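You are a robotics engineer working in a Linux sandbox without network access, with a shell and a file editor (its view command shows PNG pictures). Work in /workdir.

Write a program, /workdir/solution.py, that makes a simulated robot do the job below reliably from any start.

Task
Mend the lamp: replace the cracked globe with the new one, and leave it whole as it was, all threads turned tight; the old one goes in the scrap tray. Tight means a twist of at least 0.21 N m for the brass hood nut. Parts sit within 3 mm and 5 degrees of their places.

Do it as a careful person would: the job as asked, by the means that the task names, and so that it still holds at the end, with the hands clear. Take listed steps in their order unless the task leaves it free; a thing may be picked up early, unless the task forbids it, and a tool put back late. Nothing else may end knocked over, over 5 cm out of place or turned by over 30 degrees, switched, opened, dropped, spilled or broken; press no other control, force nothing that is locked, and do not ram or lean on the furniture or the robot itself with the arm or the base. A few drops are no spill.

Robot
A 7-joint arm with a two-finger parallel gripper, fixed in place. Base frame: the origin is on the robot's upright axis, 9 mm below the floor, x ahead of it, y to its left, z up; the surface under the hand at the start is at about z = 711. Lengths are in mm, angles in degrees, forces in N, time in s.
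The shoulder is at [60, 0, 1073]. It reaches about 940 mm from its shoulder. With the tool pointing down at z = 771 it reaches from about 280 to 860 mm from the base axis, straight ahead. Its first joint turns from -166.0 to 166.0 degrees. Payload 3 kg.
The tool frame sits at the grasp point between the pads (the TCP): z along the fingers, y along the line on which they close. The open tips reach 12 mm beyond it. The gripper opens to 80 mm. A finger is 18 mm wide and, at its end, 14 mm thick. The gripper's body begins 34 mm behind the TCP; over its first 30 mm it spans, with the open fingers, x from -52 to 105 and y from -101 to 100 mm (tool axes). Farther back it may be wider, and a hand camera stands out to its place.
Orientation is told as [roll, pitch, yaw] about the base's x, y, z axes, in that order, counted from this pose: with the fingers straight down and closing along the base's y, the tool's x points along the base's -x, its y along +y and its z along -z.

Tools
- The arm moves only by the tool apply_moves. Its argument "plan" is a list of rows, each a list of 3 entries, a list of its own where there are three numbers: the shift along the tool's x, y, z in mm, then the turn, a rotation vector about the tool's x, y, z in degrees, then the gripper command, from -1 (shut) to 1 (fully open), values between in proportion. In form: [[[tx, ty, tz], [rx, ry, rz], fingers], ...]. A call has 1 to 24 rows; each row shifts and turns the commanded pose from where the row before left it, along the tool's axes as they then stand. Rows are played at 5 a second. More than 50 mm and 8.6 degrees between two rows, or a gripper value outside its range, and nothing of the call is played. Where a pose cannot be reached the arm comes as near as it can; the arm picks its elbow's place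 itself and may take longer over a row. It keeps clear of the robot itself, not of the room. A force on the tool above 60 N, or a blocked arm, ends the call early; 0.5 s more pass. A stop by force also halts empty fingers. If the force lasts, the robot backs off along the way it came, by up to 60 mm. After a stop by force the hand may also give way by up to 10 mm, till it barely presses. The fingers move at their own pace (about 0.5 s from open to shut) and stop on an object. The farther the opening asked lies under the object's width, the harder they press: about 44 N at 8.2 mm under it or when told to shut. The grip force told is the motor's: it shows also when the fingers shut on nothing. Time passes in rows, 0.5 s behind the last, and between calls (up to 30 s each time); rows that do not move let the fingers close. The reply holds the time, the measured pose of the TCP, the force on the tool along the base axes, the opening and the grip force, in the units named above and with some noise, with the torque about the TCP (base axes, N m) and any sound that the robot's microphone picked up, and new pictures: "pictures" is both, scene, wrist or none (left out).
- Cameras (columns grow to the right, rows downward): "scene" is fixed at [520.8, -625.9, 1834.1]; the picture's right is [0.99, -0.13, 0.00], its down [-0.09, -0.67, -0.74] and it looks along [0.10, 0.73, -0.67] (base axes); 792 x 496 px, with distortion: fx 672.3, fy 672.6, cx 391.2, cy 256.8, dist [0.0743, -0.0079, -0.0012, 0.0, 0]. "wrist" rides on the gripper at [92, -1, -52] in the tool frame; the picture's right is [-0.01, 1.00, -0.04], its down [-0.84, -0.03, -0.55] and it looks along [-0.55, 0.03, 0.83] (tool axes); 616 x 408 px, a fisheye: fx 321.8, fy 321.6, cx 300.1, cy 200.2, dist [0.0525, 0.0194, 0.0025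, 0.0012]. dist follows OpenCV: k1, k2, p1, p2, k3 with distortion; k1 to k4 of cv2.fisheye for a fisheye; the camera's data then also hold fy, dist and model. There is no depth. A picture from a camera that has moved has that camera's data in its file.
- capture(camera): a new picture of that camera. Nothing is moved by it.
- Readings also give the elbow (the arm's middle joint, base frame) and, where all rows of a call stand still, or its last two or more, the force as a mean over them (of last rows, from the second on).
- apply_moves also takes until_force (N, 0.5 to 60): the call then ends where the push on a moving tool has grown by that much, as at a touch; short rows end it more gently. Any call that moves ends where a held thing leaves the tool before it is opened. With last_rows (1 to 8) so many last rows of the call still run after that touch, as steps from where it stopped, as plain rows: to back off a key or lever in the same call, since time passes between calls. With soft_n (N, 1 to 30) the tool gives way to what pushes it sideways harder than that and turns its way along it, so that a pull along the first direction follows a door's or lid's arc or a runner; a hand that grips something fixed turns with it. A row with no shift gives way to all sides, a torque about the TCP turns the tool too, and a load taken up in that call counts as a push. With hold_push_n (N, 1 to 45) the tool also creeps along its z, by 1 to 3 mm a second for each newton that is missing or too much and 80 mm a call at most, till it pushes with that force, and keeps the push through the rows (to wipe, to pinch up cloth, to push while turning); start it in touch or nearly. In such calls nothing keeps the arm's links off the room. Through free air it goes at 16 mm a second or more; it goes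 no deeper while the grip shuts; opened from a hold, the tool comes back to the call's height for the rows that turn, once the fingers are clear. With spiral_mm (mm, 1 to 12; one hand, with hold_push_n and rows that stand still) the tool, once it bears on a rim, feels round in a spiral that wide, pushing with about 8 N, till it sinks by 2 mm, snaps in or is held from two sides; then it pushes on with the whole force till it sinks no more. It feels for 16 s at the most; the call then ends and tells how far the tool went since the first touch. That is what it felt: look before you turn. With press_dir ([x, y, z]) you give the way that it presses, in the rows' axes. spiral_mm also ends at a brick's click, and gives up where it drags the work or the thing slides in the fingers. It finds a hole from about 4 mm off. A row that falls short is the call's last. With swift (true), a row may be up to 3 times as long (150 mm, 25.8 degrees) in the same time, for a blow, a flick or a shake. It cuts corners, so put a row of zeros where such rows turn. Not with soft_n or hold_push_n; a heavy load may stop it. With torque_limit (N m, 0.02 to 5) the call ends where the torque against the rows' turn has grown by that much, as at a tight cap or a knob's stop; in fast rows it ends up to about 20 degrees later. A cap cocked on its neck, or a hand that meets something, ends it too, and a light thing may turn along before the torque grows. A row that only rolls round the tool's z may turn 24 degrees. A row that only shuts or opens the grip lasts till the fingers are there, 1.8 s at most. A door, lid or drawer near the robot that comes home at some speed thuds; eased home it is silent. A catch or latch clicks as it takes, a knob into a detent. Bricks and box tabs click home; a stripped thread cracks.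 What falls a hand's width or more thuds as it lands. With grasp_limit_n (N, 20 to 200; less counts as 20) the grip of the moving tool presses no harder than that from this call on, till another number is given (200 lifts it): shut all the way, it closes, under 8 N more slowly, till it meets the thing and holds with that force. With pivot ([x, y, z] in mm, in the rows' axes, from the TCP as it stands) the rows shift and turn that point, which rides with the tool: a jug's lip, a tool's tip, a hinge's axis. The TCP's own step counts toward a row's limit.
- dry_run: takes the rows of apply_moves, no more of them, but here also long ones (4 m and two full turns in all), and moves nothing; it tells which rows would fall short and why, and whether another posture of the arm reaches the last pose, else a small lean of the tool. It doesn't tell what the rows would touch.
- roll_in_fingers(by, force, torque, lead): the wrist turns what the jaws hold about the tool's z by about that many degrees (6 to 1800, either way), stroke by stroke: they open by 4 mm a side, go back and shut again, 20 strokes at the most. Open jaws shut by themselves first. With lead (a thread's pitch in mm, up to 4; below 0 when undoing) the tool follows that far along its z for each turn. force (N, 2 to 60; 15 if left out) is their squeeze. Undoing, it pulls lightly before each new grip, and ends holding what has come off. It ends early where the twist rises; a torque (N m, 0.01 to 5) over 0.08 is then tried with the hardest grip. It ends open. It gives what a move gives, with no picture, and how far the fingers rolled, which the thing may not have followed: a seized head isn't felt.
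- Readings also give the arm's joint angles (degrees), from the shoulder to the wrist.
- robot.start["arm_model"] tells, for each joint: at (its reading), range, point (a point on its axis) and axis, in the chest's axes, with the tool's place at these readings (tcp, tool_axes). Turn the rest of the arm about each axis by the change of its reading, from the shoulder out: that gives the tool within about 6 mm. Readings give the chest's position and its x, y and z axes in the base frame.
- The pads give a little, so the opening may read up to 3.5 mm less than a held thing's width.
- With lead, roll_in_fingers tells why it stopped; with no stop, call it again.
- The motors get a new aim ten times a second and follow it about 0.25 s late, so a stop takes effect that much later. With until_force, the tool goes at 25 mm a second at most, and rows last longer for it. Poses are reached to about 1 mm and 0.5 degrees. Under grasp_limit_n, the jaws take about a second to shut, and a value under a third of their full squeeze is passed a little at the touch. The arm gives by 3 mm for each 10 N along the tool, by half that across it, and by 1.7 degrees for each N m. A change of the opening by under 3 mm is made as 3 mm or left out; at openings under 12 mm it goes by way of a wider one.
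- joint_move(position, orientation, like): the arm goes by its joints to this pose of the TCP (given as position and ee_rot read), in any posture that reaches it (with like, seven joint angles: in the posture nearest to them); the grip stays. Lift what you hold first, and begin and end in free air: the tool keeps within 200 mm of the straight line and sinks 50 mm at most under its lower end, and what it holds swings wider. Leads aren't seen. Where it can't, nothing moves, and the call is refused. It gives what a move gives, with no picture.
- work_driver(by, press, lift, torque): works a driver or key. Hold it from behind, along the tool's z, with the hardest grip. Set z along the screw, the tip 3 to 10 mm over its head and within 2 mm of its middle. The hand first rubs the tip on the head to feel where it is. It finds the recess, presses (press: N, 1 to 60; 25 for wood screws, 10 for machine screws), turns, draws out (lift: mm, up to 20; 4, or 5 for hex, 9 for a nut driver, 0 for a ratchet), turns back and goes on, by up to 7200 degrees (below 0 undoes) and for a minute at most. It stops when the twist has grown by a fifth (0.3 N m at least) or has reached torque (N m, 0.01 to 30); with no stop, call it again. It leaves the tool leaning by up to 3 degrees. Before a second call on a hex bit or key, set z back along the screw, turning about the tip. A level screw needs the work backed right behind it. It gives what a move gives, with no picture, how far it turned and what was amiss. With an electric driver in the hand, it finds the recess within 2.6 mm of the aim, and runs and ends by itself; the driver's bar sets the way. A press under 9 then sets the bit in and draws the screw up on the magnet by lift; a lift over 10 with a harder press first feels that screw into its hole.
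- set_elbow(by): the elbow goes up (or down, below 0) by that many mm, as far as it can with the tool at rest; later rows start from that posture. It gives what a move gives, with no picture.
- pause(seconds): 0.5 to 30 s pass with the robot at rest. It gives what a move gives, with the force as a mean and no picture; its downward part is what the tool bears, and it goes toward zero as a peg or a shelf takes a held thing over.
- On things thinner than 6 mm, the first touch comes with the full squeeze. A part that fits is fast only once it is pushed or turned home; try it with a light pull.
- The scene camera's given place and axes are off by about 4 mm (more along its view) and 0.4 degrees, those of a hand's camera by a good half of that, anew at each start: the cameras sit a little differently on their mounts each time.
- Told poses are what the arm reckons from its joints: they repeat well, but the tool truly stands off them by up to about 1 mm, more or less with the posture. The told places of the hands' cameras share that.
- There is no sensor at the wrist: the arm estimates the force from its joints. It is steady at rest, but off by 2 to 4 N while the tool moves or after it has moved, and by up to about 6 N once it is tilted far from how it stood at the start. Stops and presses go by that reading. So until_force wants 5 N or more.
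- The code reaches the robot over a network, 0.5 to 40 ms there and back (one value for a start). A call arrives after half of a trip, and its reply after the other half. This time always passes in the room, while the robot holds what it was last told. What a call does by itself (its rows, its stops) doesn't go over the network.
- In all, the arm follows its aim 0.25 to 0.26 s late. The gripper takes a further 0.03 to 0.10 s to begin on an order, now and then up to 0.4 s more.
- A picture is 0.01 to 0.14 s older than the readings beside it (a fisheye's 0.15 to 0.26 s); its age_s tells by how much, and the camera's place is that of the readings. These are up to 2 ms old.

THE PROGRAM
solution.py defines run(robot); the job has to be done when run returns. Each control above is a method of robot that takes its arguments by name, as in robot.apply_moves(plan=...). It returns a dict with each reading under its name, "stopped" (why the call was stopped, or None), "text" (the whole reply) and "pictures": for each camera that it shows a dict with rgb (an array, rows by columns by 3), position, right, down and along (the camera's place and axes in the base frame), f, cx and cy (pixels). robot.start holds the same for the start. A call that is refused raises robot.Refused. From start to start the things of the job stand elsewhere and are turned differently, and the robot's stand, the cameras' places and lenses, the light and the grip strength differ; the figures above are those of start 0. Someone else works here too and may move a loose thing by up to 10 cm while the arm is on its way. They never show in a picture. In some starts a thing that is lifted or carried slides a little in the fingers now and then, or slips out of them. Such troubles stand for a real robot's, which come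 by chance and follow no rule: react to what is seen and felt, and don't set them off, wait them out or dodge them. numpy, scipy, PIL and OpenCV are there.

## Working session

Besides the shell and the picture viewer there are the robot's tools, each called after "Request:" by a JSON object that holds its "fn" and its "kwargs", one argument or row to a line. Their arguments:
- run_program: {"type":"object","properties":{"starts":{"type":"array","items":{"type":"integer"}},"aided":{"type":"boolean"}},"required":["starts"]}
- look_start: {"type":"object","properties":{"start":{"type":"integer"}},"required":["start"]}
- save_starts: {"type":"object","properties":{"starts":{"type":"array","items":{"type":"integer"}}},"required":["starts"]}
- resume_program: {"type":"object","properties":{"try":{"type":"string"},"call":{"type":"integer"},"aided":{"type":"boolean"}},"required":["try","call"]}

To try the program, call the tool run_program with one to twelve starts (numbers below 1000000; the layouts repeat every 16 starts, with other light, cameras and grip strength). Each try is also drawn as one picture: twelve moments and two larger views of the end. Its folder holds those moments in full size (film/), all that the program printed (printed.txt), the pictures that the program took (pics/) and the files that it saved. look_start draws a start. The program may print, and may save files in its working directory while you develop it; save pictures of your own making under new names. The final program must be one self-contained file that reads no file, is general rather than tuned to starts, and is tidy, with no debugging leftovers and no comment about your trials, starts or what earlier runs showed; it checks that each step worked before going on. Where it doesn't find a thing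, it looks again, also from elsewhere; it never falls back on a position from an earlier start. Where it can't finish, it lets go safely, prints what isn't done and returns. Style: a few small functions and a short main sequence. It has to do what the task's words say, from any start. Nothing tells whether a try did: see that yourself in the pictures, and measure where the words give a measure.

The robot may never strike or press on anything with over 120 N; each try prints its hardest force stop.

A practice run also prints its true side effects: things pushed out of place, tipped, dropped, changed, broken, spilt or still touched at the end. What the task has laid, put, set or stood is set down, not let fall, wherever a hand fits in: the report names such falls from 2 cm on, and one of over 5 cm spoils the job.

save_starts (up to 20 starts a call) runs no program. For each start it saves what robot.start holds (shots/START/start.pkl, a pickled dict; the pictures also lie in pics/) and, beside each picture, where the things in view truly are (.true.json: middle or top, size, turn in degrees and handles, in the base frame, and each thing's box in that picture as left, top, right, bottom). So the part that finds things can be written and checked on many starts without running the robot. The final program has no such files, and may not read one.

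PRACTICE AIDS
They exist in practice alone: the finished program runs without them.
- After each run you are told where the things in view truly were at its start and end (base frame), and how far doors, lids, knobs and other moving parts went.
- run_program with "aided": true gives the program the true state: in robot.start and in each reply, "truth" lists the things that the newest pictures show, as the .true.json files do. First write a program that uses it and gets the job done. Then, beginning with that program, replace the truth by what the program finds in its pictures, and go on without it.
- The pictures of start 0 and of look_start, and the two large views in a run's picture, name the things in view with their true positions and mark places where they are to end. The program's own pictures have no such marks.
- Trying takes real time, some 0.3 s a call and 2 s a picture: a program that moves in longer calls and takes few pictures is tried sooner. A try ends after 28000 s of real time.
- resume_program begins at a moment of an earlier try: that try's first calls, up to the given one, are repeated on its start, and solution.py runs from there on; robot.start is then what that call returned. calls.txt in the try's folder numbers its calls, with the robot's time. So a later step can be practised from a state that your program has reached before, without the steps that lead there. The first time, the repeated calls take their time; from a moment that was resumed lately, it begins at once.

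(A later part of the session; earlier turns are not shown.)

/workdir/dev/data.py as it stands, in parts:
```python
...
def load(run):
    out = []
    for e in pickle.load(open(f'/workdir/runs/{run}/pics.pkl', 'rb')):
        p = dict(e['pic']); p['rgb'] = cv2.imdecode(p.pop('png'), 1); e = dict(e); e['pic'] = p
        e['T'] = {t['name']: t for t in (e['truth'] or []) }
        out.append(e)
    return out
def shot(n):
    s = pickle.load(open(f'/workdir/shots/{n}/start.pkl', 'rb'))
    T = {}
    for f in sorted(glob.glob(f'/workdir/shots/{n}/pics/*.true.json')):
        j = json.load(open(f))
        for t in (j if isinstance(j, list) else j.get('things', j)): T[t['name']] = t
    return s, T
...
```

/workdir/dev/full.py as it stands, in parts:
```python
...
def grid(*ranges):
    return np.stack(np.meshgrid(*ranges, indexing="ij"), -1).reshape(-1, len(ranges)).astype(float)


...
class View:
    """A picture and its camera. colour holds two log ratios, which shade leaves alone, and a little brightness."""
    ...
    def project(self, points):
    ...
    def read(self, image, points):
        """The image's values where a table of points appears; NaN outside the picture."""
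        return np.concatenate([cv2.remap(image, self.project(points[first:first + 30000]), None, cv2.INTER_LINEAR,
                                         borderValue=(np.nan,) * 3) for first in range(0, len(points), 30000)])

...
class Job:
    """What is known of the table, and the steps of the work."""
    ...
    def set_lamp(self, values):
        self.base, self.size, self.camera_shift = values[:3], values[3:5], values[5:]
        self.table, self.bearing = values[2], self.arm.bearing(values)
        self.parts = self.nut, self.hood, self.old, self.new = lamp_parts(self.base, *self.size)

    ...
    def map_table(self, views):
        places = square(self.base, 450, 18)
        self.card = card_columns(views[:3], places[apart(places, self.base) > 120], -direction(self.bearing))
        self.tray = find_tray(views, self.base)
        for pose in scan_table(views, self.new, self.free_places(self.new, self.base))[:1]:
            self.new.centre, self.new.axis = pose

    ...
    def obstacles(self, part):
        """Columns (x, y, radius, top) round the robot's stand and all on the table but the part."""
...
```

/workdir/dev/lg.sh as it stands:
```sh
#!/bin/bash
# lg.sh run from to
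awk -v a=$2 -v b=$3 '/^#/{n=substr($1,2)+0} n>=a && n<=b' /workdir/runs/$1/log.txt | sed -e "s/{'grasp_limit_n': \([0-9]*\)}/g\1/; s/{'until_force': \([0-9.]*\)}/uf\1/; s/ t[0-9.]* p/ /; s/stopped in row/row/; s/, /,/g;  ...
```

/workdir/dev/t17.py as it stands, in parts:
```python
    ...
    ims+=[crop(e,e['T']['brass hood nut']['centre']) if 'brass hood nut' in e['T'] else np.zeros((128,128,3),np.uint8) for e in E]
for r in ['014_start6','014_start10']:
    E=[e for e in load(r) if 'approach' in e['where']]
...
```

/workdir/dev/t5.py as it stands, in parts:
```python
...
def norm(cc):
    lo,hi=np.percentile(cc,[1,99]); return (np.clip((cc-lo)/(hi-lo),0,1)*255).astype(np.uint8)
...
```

Request:
{"fn": "run_program", "kwargs": {
  "starts": [104,127,112,113,114,115,116,117,103,105,107,109],
  "aided": true
}}

```text
start 104: the program ran to its end; ended at 724 s after 558 calls; force stops 0; side effects: none; picture: runs/017_start104/film.png
truly, at the start (base frame, mm): new globe middle [476.0, 528.0, 683.0], turned -24.0 degrees; lamp hood middle [384.0, 376.0, 849.0], turned -44.0 degrees; brass hood nut middle [384.0, 376.0, 871.0], turned -44.0 degrees; cracked globe middle [384.0, 376.0, 806.0], turned -44.0 degrees; scrap tray top [302.0, 611.0, 651.0], turned -73.0 degrees
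truly, at the end (base frame, mm): new globe middle [284.0, 503.0, 672.0], turned 156.0 degrees; lamp hood middle [451.0, 177.0, 660.0], turned -77.0 degrees; brass hood nut middle [177.0, 416.0, 655.0], turned 42.0 degrees; cracked globe middle [293.0, 628.0, 687.0], turned -5.0 degrees; scrap tray middle [290.0, 627.0, 664.0], turned -76.0 degrees
['Trying the new globe again: the fingers met something on their way down. #343', 'Trying the new globe again: the fingers met something on their way down. #381', 'Trying the new globe again: the fingers met something on their way down. #434', 'Trying the new globe again: the fingers met something on their way down. #487', 'Trying the new globe again: the fingers met something on their way down. #555', 'Stopped, because the new globe could not be put in its place. Not done: fit the new globe, put the hood back, screw the nut tight. #556'] real 625

start 127: the program ran to its end; ended at 279 s after 177 calls; force stops 0; side effects: none; picture: runs/017_start127/film.png
truly, at the start (base frame, mm): new globe middle [756.0, 265.0, 709.0], turned -14.0 degrees; lamp hood middle [685.0, 370.0, 880.0], turned -48.0 degrees; brass hood nut middle [685.0, 370.0, 902.0], turned -48.0 degrees; cracked globe middle [685.0, 370.0, 835.0], turned -48.0 degrees; scrap tray top [413.0, 465.0, 676.0], turned -57.0 degrees
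truly, at the end (base frame, mm): new globe middle [756.0, 265.0, 709.0], turned -14.0 degrees; lamp hood middle [615.0, 172.0, 685.0], turned -60.0 degrees; brass hood nut middle [547.0, 289.0, 681.0], turned -144.0 degrees; cracked globe middle [550.0, 529.0, 709.0], turned 89.0 degrees; scrap tray top [413.0, 465.0, 676.0], turned -57.0 degrees
['Stopped, because the scrap tray is out of reach. Not done: scrap the cracked globe, fit the new globe, put the hood back, screw the nut tight. #165'] real 283

start 112: the program ran to its end; ended at 536 s after 352 calls; force stops 0; side effects: none; picture: runs/017_start112/film.png
truly, at the start (base frame, mm): new globe middle [641.0, 189.0, 747.0], turned -40.0 degrees; lamp hood middle [628.0, 452.0, 914.0], turned -79.0 degrees; brass hood nut middle [628.0, 452.0, 936.0], turned -79.0 degrees; cracked globe middle [628.0, 452.0, 871.0], turned -79.0 degrees; scrap tray top [525.0, 643.0, 715.0], turned -73.0 degrees
truly, at the end (base frame, mm): new globe middle [629.0, 452.0, 871.0], turned -17.0 degrees; lamp hood middle [629.0, 452.0, 914.0], turned -76.0 degrees; brass hood nut middle [628.0, 452.0, 936.0], turned 85.0 degrees; cracked globe middle [527.0, 645.0, 751.0], turned -61.0 degrees; scrap tray top [525.0, 643.0, 715.0], turned -73.0 degrees
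['The lamp is mended, and the cracked globe is in the scrap tray. #350'] real 499

start 113: the program ran to its end; ended at 808 s after 563 calls; force stops 0; side effects: none; picture: runs/017_start113/film.png
truly, at the start (base frame, mm): new globe middle [620.0, 170.0, 783.0], turned -15.0 degrees; lamp hood middle [630.0, 358.0, 939.0], turned -50.0 degrees; brass hood nut middle [630.0, 358.0, 960.0], turned -50.0 degrees; cracked globe middle [630.0, 358.0, 899.0], turned -50.0 degrees; scrap tray top [531.0, 660.0, 753.0], turned -18.0 degrees
truly, at the end (base frame, mm): new globe middle [631.0, 358.0, 899.0], turned -29.0 degrees; lamp hood middle [631.0, 358.0, 939.0], turned 14.0 degrees; brass hood nut middle [630.0, 358.0, 960.0], turned -58.0 degrees; cracked globe middle [533.0, 660.0, 787.0], turned -28.0 degrees; scrap tray top [531.0, 660.0, 753.0], turned -18.0 degrees
['Trying the nut again: the arm stopped: out of reach. #395', 'The lamp is mended, and the cracked globe is in the scrap tray. #561'] real 727

start 114: the program ran to its end; ended at 542 s after 354 calls; force stops 0; side effects: none; picture: runs/017_start114/film.png
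truly, at the start (base frame, mm): new globe middle [662.0, -168.0, 716.0], turned -168.0 degrees; lamp hood middle [644.0, -33.0, 872.0], turned -91.0 degrees; brass hood nut middle [644.0, -33.0, 892.0], turned -91.0 degrees; cracked globe middle [644.0, -33.0, 831.0], turned -91.0 degrees; scrap tray top [594.0, 157.0, 686.0], turned -53.0 degrees
truly, at the end (base frame, mm): new globe middle [644.0, -33.0, 831.0], turned 94.0 degrees; lamp hood middle [643.0, -32.0, 872.0], turned -81.0 degrees; brass hood nut middle [644.0, -33.0, 892.0], turned 55.0 degrees; cracked globe middle [598.0, 156.0, 720.0], turned -64.0 degrees; scrap tray top [594.0, 157.0, 686.0], turned -53.0 degrees; scrap tray middle [594.0, 157.0, 699.0], turned -53.0 degrees; leaflet middle [893.0, -215.0, 797.0], turned -85.0 degrees
['The lamp is mended, and the cracked globe is in the scrap tray. #352'] real 518

start 115: the program ran to its end; ended at 403 s after 287 calls; force stops 0; side effects: none; picture: runs/017_start115/film.png
truly, at the start (base frame, mm): new globe middle [716.0, 210.0, 745.0], turned 83.0 degrees; lamp hood middle [667.0, 341.0, 919.0], turned -48.0 degrees; brass hood nut middle [667.0, 341.0, 942.0], turned -48.0 degrees; cracked globe middle [667.0, 341.0, 874.0], turned -48.0 degrees; scrap tray top [420.0, 595.0, 712.0], turned -33.0 degrees
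truly, at the end (base frame, mm): new globe middle [716.0, 210.0, 745.0], turned 83.0 degrees; lamp hood middle [595.0, 139.0, 721.0], turned -62.0 degrees; brass hood nut middle [528.0, 262.0, 717.0], turned 16.0 degrees; cracked globe middle [426.0, 600.0, 749.0], turned -18.0 degrees; scrap tray top [420.0, 595.0, 712.0], turned -33.0 degrees
['Stopped, because the new globe is nowhere within sight and reach. Not done: fit the new globe, put the hood back, screw the nut tight. #285'] real 369

start 116: the program ran to its end; ended at 584 s after 397 calls; force stops 0; side effects: none; picture: runs/017_start116/film.png
truly, at the start (base frame, mm): new globe middle [755.0, 222.0, 793.0], turned 77.0 degrees; lamp hood middle [629.0, 418.0, 968.0], turned -50.0 degrees; brass hood nut middle [629.0, 418.0, 991.0], turned -50.0 degrees; cracked globe middle [629.0, 418.0, 923.0], turned -50.0 degrees; scrap tray top [434.0, 611.0, 759.0], turned -42.0 degrees
truly, at the end (base frame, mm): new globe middle [630.0, 418.0, 923.0], turned 95.0 degrees; lamp hood middle [630.0, 418.0, 968.0], turned -45.0 degrees; brass hood nut middle [629.0, 418.0, 991.0], turned -33.0 degrees; cracked globe middle [435.0, 612.0, 797.0], turned -28.0 degrees; scrap tray top [434.0, 611.0, 759.0], turned -42.0 degrees
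['Trying the hood again: it slipped out of the fingers. #222', 'The lamp is mended, and the cracked globe is in the scrap tray. #395'] real 565

start 117: the program ran to its end; ended at 534 s after 344 calls; force stops 0; side effects: none; picture: runs/017_start117/film.png
truly, at the start (base frame, mm): new globe middle [798.0, 318.0, 858.0], turned -117.0 degrees; lamp hood middle [609.0, 478.0, 1031.0], turned -39.0 degrees; brass hood nut middle [609.0, 478.0, 1054.0], turned -39.0 degrees; cracked globe middle [609.0, 478.0, 986.0], turned -39.0 degrees; scrap tray top [341.0, 737.0, 824.0], turned -71.0 degrees
truly, at the end (base frame, mm): new globe middle [609.0, 478.0, 986.0], turned -99.0 degrees; lamp hood middle [609.0, 478.0, 1031.0], turned -39.0 degrees; brass hood nut middle [609.0, 478.0, 1054.0], turned 20.0 degrees; cracked globe middle [346.0, 741.0, 862.0], turned 49.0 degrees; scrap tray top [341.0, 737.0, 824.0], turned -71.0 degrees
['The lamp is mended, and the cracked globe is in the scrap tray. #342'] real 511

start 103: the program ran to its end; ended at 633 s after 434 calls; force stops 0; side effects: none; picture: runs/017_start103/film.png
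truly, at the start (base frame, mm): new globe middle [676.0, -427.0, 770.0], turned 75.0 degrees; lamp hood middle [726.0, -232.0, 929.0], turned -96.0 degrees; brass hood nut middle [726.0, -232.0, 950.0], turned -96.0 degrees; cracked globe middle [726.0, -232.0, 888.0], turned -96.0 degrees; scrap tray top [671.0, 95.0, 740.0], turned -127.0 degrees
truly, at the end (base frame, mm): new globe middle [726.0, -232.0, 888.0], turned 100.0 degrees; lamp hood middle [726.0, -232.0, 929.0], turned -95.0 degrees; brass hood nut middle [726.0, -232.0, 950.0], turned 32.0 degrees; cracked globe middle [678.0, 96.0, 774.0], turned -38.0 degrees; scrap tray top [671.0, 95.0, 740.0], turned -127.0 degrees; leaflet middle [961.0, -402.0, 857.0], turned -85.0 degrees
['The lamp is mended, and the cracked globe is in the scrap tray. #432'] real 602

start 105: the program ran to its end; ended at 500 s after 363 calls; force stops 0; side effects: none; picture: runs/017_start105/film.png
truly, at the start (base frame, mm): new globe middle [669.0, 350.0, 755.0], turned -166.0 degrees; lamp hood middle [588.0, 468.0, 930.0], turned -42.0 degrees; brass hood nut middle [588.0, 468.0, 953.0], turned -42.0 degrees; cracked globe middle [588.0, 468.0, 884.0], turned -42.0 degrees; scrap tray top [478.0, 688.0, 721.0], turned -28.0 degrees
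truly, at the end (base frame, mm): new globe middle [589.0, 468.0, 884.0], turned 116.0 degrees; lamp hood middle [589.0, 468.0, 930.0], turned -34.0 degrees; brass hood nut middle [489.0, 396.0, 729.0], turned 176.0 degrees; cracked globe middle [479.0, 686.0, 759.0], turned -21.0 degrees; scrap tray top [478.0, 688.0, 721.0], turned -28.0 degrees
['Trying the nut again: it slipped out of the fingers. #268', 'Stopped, because the nut is nowhere within sight and reach. Not done: screw the nut tight. #361'] real 462

start 107: the program ran to its end; ended at 560 s after 381 calls; force stops 0; side effects: none; picture: runs/017_start107/film.png
truly, at the start (base frame, mm): new globe middle [614.0, 319.0, 703.0], turned -35.0 degrees; lamp hood middle [546.0, 564.0, 852.0], turned -38.0 degrees; brass hood nut middle [546.0, 564.0, 872.0], turned -38.0 degrees; cracked globe middle [546.0, 564.0, 813.0], turned -38.0 degrees; scrap tray top [344.0, 676.0, 674.0], turned -53.0 degrees
truly, at the end (base frame, mm): new globe middle [546.0, 565.0, 813.0], turned -17.0 degrees; lamp hood middle [546.0, 565.0, 852.0], turned -32.0 degrees; brass hood nut middle [546.0, 564.0, 872.0], turned 1.0 degrees; cracked globe middle [348.0, 678.0, 706.0], turned 11.0 degrees; scrap tray top [344.0, 676.0, 674.0], turned -53.0 degrees
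['The lamp is mended, and the cracked globe is in the scrap tray. #379'] real 523

start 109: the program ran to its end; ended at 657 s after 441 calls; force stops 0; side effects: none; picture: runs/017_start109/film.png
truly, at the start (base frame, mm): new globe middle [573.0, 336.0, 868.0], turned -38.0 degrees; lamp hood middle [451.0, 445.0, 1053.0], turned -38.0 degrees; brass hood nut middle [451.0, 445.0, 1077.0], turned -38.0 degrees; cracked globe middle [451.0, 445.0, 1005.0], turned -38.0 degrees; scrap tray top [253.0, 523.0, 832.0], turned -76.0 degrees
truly, at the end (base frame, mm): new globe middle [452.0, 446.0, 1005.0], turned -123.0 degrees; lamp hood middle [452.0, 445.0, 1053.0], turned -22.0 degrees; brass hood nut middle [451.0, 445.0, 1077.0], turned 64.0 degrees; cracked globe middle [257.0, 526.0, 872.0], turned -11.0 degrees; scrap tray top [253.0, 523.0, 832.0], turned -76.0 degrees
['The lamp is mended, and the cracked globe is in the scrap tray. #439'] real 622
```

```bash
cd /workdir; cat > dev/ev.sh <<'E'
#!/bin/bash
# ev.sh run from to regex width
/workdir/dev/lg.sh $1 $2 $3 900 | grep -E "$4" | sed -E 's/ q\[[-0-9,]*\]//; s/ Tz[-0-9.]*//; s/  +/ /g' | cut -c1-${5:-170}
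E
chmod +x dev/ev.sh; echo 127; dev/ev.sh 017_start127 150 166 'choose|  tray|dry|>>' | tail -4; echo 115; dev/ev.sh 017_start115 150 300 'choose|close|dry would|>>' | head -8; echo 105;  dev/ev.sh 017_start105 266 300 'choose|close|fit|dry would|>>|\|nut' | head -14; echo 113; dev/lg.sh 017_start113 385 395 330 | tail -3; echo 103 109; grep -h -E 'twists|feel nut|high nut' runs/017_start103/log.txt runs/017_start109/log.txt runs/017_start113/log.txt| cut -c1-200
```

```text
127
 choose
>> Stopped,because the scrap tray is out of reach. Not done: scrap the cracked globe,fit the new globe,put the hood back,screw the nut tight. #165
 choose 27 [548.56 530.43 747.87] 167 0.0 44
#166 dry every row is in reach
115
 choose 10 [424.63 599.54 788.43] 59 0.0 40
 choose 20 [721.43 206.86 784.43] 107 0.0 27
 close new globe 0.27
 choose
 choose 20 [720.78 208.08 784.43] 107 0.0 25
 close new globe 0.16
 choose
 choose
105
#266 <lambda>>take uf12 [468.4,360.5,731.6] [0.1,-0.2,41.4] F[-1.1,1.4,-1.0] w47.8/0.0 
#267 take>grasp>grip g200 [468.3,360.4,731.6] [0.1,-0.2,41.4] F[-1.1,1.4,-1.1] w25.5/31.0 |nut ([469,362,726],68,0)
#268 <lambda>>take>lift [468.4,360.3,769.8] [0.1,-0.2,41.4] F[-0.6,2.6,-1.5] w5.8/0.0 ['row 8: the held thing left the tool'] |nut ([492,398,730],-175,90)
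>> Trying the nut again: it slipped out of the fingers. #268
#269 <lambda>>grip g200 [468.4,360.3,769.7] [0.1,-0.2,41.4] F[-0.5,2.5,-1.7] w47.6/0.0 |nut ([489,396,729],176,86)
 fit nut [487.74 392.55 730. ] [-0.12 0.99 0. ] [0.33 0.47 0.47 0.47 0.47 0.29] [0.83]
 fit nut [511.95 517.41 730. ] [-0.72 -0.69 0. ] [0.2 0.19 0.19 0.19 0.21 0.2 ] [0.46]
 fit nut [485.27 793.86 730. ] [ 0.84 -0.54 0. ] [0.22 0.24 0.24 0.24 0.24 0.22] [0.52]
 fit nut [659.48 44.21 730. ] [0.91 0.42 0. ] [0.04 0.09 0.09 0.09 0.09 0.05] [0.45]
 fit nut [677.88 582.13 730. ] [-0.59 0.81 0. ] [0.15 0.19 0.19 0.19 0.2 0.13] [0.49]
 choose
 choose
 choose
113
#394 <lambda>>take>travel  [452.2,248.3,1017.4] [-0.1,45.0,-149.6] F[-1.3,1.6,0.7] Tz-0.25 w79.8/0.0  q[-22,-18,41,159,-58,-21,-124]
#395 <lambda>>take>travel  [452.6,248.1,946.1] [-0.2,45.0,-149.9] F[-2.2,0.6,0.3] Tz-0.2 w79.8/0.1 ['out of reach,approached as far as the arm can: row 3 (row 3: joint 6 at its end (1 is at the shoulder); short by 28.0 mm and 0.0 degrees)'] q[-70,-7,101,165,-9,-32,-166]
>> Trying the nut again: the arm stopped: out of reach. #395
103 109
   feel nut -1.21
   high nut 1.38
   twists -0.04 [ 0.04 -0.03 -0.01  0.06  0.02 -0.05 -0.03 -0.11 -0.12 -0.    0.01  0.05  0.11 -0.    0.11  0.12  0.07  0.05 -0.03 -0.    0.16  0.14  0.07  0.01  0.07  0.01  0.07 -0.04 -0.09 -0.05 -0.
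   feel nut 0.3
   twists 0.08 [0.22 0.35 0.39 0.54 0.53 0.45 0.37]
   feel nut 0.0
   feel nut 11.25
   high nut 2.68
   twists -0.1 [-0.03  0.01  0.08  0.03 -0.1  -0.07 -0.07 -0.05  0.    0.02 -0.11 -0.14 -0.09 -0.02  0.05  0.09  0.1   0.06  0.1   0.13  0.07  0.17  0.06  0.01 -0.01 -0.01  0.01 -0.01 -0.03  0.07  0.0
   feel nut 0.7
   twists -0.12 [0.47 0.79 0.93 0.98 0.89 0.68]
   feel nut -0.1
   feel nut 7.58
   feel nut -7.1
   feel nut -7.3
   high nut 0.48
   twists -0.03 [0.99 0.84 0.96 0.92 0.78 0.9 ]
   feel nut 0.2
```

```bash
cd /workdir; dev/ev.sh 017_start104 165 345 'choose|close|>>|\|new|\|scrap|rough' 200 | head -48
```

```text
 choose 13 [303.69 614.97 723.07] 68 0.0 31
#175 scrap>set_down>touch uf6 [303.2,615.1,723.4] [0.1,0.1,68.7] F[1.8,1.0,1.0] w49.0/49.3 ['row 7: touch'] |cracked globe ([304,616,687],-3,0) |scrap tray top ([302,613,651],-73,None) |scrap tray ([3
#176 set_down>touch>lift [304.1,616.2,723.5] [0.1,0.1,68.7] F[0.8,1.6,3.5] w49.0/48.9 |cracked globe ([305,617,687],-3,0) |scrap tray top ([303,614,651],-73,None) |scrap tray ([303,614,664],-73,0)
#177 scrap>set_down>touch [303.3,615.2,723.6] [0.1,0.1,68.7] F[2.2,0.9,-0.8] w49.0/49.0 |cracked globe ([304,616,687],-3,0) |scrap tray top ([302,613,651],-73,None) |scrap tray ([302,613,664],-73,0)
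 choose 13 [480.08 526.55 719.07] 101 0.0 38
 close new globe 0.74
 choose 13 [476.15 527.18 719.07] 102 0.0 37
 close new globe 0.82
 choose 13 [476.14 527.44 719.07] 102 0.0 37
#198 <lambda>>take>travel [475.4,527.3,769.7] [0.1,0.0,101.7] F[2.7,0.2,0.0] w79.9/0.1 
#199 <lambda>>take>grip g200 [475.4,527.3,769.7] [0.1,0.0,101.7] F[2.7,0.4,0.2] w70.0/0.2 
#200 <lambda>>take uf12 [475.6,527.5,720.3] [0.1,0.0,101.7] F[1.8,0.9,1.0] w70.0/0.1 
#201 take>grasp>grip g200 [475.6,527.5,720.4] [0.1,0.0,101.7] F[1.8,0.9,1.1] w48.6/49.1 |new globe ([476,527,683],-23,0)
#202 <lambda>>take>lift [475.6,526.9,804.3] [0.1,0.0,101.7] F[2.6,0.9,-3.1] w25.2/0.1 ['row 15: the held thing left the tool'] |new globe ([563,535,672],-84,90)
>> Trying the new globe again: it slipped out of the fingers. #202
#203 <lambda>>grip g200 [475.6,526.7,804.2] [0.1,0.0,101.7] F[2.8,1.1,-3.1] w70.4/0.1 
 choose 123 [542.34 531.46 672.25] 187 0.0 16
 close new globe 0.92
 choose 121 [543.33 532.99 672.25] -174 0.0 17
 close new globe 0.89
 choose 100 [542.72 532.75 672.25] -174 -15.0 23
#239 <lambda>>take>travel [542.7,533.1,930.2] [0.1,15.3,-174.4] F[1.1,0.2,-1.4] w79.6/0.0 
#240 <lambda>>take>travel [542.6,532.8,723.0] [0.1,15.2,-174.4] F[0.3,1.5,-0.6] w79.6/0.0 
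#241 <lambda>>take>grip g200 [542.6,532.8,723.0] [0.1,15.2,-174.4] F[0.4,1.6,-0.6] w69.7/0.0 
#242 <lambda>>take uf12 [543.0,533.3,672.6] [0.0,15.2,-174.4] F[2.0,-0.4,0.0] w69.7/0.1 
#244 <lambda>>take>lift [543.4,533.0,769.8] [0.1,15.2,-174.4] F[2.9,1.2,-2.8] w49.0/49.3 |new globe ([564,535,769],-85,90)
 choose 138 [537.78 304.98 677.09] 33 -10.0 12
#246 set_down>travel>rise [542.9,532.9,971.3] [0.0,15.0,-174.3] F[2.2,1.8,-1.9] w49.0/48.6 |new globe ([564,535,971],-85,90)
#247 park>set_down>travel [538.2,305.4,970.9] [-0.1,10.3,32.8] F[3.0,2.7,-0.7] w49.0/49.1 |new globe ([521,294,969],111,95)
#248 park>set_down>travel [538.9,305.8,761.6] [-0.1,10.1,32.8] F[2.2,0.1,-0.9] w49.0/48.6 |new globe ([522,295,759],111,95)
#249 park>set_down>touch uf6 [538.7,305.6,691.5] [-0.1,10.1,32.8] F[2.3,-0.1,0.7] w49.0/48.8 |new globe ([522,295,689],111,95)
#250 park>set_down>touch uf6 [539.2,306.0,672.6] [-0.1,10.2,32.8] F[1.9,-1.1,0.4] w49.0/48.8 ['row 8: touch'] |new globe ([522,295,672],123,90)
#251 set_down>touch>lift [539.7,306.2,672.2] [-0.1,10.1,32.8] F[0.5,-0.8,7.1] w49.0/49.0 |new globe ([523,295,672],123,90)
#252 park>set_down>touch [538.4,305.6,672.3] [-0.1,10.1,32.8] F[3.3,0.2,0.0] w49.0/49.2 |new globe ([521,295,672],123,90)
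#253 set_down>let_go>grip g200 [538.4,305.7,671.3] [-0.1,10.1,32.8] F[1.7,0.4,-1.0] w70.0/0.0 |new globe ([523,292,672],123,90)
 choose 173 [537.85 305.03 672.25] 33 0.0 5
 close new globe 0.91
 choose 149 [539.68 302.71 672.25] 33 0.0 7
 close new globe 0.79
 choose 116 [539.87 303.23 672.25] 34 -5.0 13
#267 <lambda>>take>travel [540.6,303.4,721.8] [0.0,4.9,33.4] F[1.0,1.2,-1.3] w79.9/0.1 
#268 <lambda>>take>grip g200 [540.6,303.4,721.8] [0.0,4.9,33.4] F[1.1,1.0,-1.3] w70.0/0.1 
#269 <lambda>>take uf12 [540.1,303.8,671.9] [0.0,4.9,33.4] F[4.1,2.0,-0.1] w70.0/0.0 
#271 <lambda>>take>lift [540.0,303.3,768.8] [0.1,4.9,33.5] F[1.9,0.0,-2.7] w48.6/49.4 |new globe ([523,292,769],123,90)
 choose 132 [279.65 519.73 672.25] 96 -5.0 13
#273 set_down>travel>rise [540.7,303.2,970.4] [0.1,5.0,33.4] F[2.8,0.2,-2.6] w48.6/48.9 |new globe ([524,292,970],123,90)
#274 park>set_down>travel [280.0,519.5,969.7] [-0.1,4.7,96.1] F[4.4,0.5,-1.4] w48.6/48.9 |new globe ([282,499,970],-175,90)
#275 park>set_down>travel [280.3,520.2,755.8] [0.0,4.8,96.1] F[2.1,1.3,-0.3] w48.6/48.9 |new globe ([282,500,756],-175,90)
```

```bash
cd /workdir/dev; cat > rp.py <<'E'
import sys,time,pickle,re,glob,os,types; import data; from data import load; import full; from full import *
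np.set_printoptions(precision=2,suppress=True,linewidth=200)
L=[]; full.DBG=lambda *a:L.append(a)
def replay(r):
    d=load(r); log=open(f'/workdir/runs/{r}/log.txt').read()
    p=np.array(re.findall(r'   lamp \[([^]]*)\]',log)[-1].split(),float)
    s,_=data.shot(int(r.split('start')[1])%16)
    job=Job(types.SimpleNamespace(start=s,dry_run=lambda plan:{'text':''})); job.set_lamp(p); T={}
    for e in d: e['v']=View(e['pic'],p[5:]*(e['cam']=='wrist')); T={**T,**e['T']}; e['A']=T
    return job,d
def crop(e,c,R=24,n=128,im=None):
    v=e['v']; c=np.array(c,float); u=v.project(c[None,None])[0,0]; s=R*v.lens['f']/norm(c-v.eye)
    M=np.float32([[2*s/n,0,u[0]-s],[0,2*s/n,u[1]-s]])
    return cv2.warpAffine(e['pic']['rgb'] if im is None else im,M,(n,n),flags=cv2.WARP_INVERSE_MAP|cv2.INTER_CUBIC)
def runs(*pre): return [os.path.basename(x) for p in pre for x in sorted(glob.glob(f'/workdir/runs/{p}_*'))]
E
cat > t20.py <<'E'
from rp import *
ims=[]
for r in ['017_start115','014_start6','017_start112']:
    job,d=replay(r); E=[e for e in d if 'approach' in e['where']][:2]
    for e in E:
        c=e['A']['new globe']['centre']; col=cv2.GaussianBlur(e['v'].colour,(0,0),1.2); m=np.median(crop(e,c,70,32,col),(0,1))
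        ims+=[crop(e,c,70,200),crop(e,c,70,200,np.uint8(np.clip(128+(col-m)*600,0,255)))]
for r in ['017_start127','017_start104','017_start105']:
    job,d=replay(r); V=[e['v'] for e in d[2:6]]; job.map_table(V); p=job.base
    g=grid(np.arange(450,-450,-4.5),np.arange(450,-450,-4.5),[0]).reshape(200,200,3)+p
    im=np.nan_to_num(V[0].read(np.float32(V[0].lens['rgb']),g)).astype(np.uint8); ims.append(im.copy())
    f=lambda q:(int((450-q[1]+p[1])/4.5),int((450-q[0]+p[0])/4.5))
    for c in job.obstacles(None): h=min(1,(c[3]-p[2])/300); cv2.circle(im,f(c),max(1,int(c[2]/4.5)-1),(int(255*h),0,int(255*(1-h))),1)
    ims.append(im)
data.grid(ims,6)
E
python3 t20.py; cd ..; grep -h -E 'close' runs/017*/log.txt | awk '{print $2,$NF}' | sort | awk '{a[$1]=a[$1]" "$2} END{for(k in a) print k,a[k]}'; for r in runs/017*; do grep -h -B3 'close nut' $r/log.txt | grep rough | awk '{printf "%s ",$3}'; echo -n '| '; done
```

```text
nut  -0.18 -0.21 0.42 0.56 0.71 0.76 0.82 0.84 0.84 0.85 0.86 0.86 0.87 0.87 0.87 0.88 0.88 0.88 0.89 0.9 0.9 0.9 0.9 0.91 0.91 0.91 0.92 0.92 0.93
new  -0.25 0.0 0.09 0.16 0.16 0.27 0.28 0.3 0.3 0.3 0.31 0.32 0.4 0.42 0.5 0.61 0.61 0.61 0.61 0.61 0.61 0.64 0.67 0.72 0.73 0.74 0.74 0.74 0.77 0.79 0.81 0.82 0.82 0.84 0.84 0.87 0.88 0.89 0.89 0.9 0.9 0.91 0.91 0.92
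hood  -0.59 0.97 0.98 0.98 0.98 0.98 0.98 0.98 0.98 0.99 0.99 0.99 0.99 0.99 0.99 0.99 0.99 0.99 0.99 0.99 0.99 0.99
2.4 2.4 1.3 1.3 | | 0.8 0.8 1.2 1.0 12.2 11.4 14.1 10.6 | 1.2 1.2 2.0 1.7 | 2.0 1.9 0.7 0.7 | 2.1 2.1 3.0 2.8 | 2.4 3.4 9.2 9.1 34.2 35.1 11.6 10.2 24.6 25.2 15.4 11.7 24.2 24.9 8.9 8.9 25.0 25.8 1.2 1.2 1.1 1.2 | 2.2 2.2 2.2 2.1 | | 1.3 1.3 2.3 2.1 | 1.5 1.5 1.5 1.4 | | 
```

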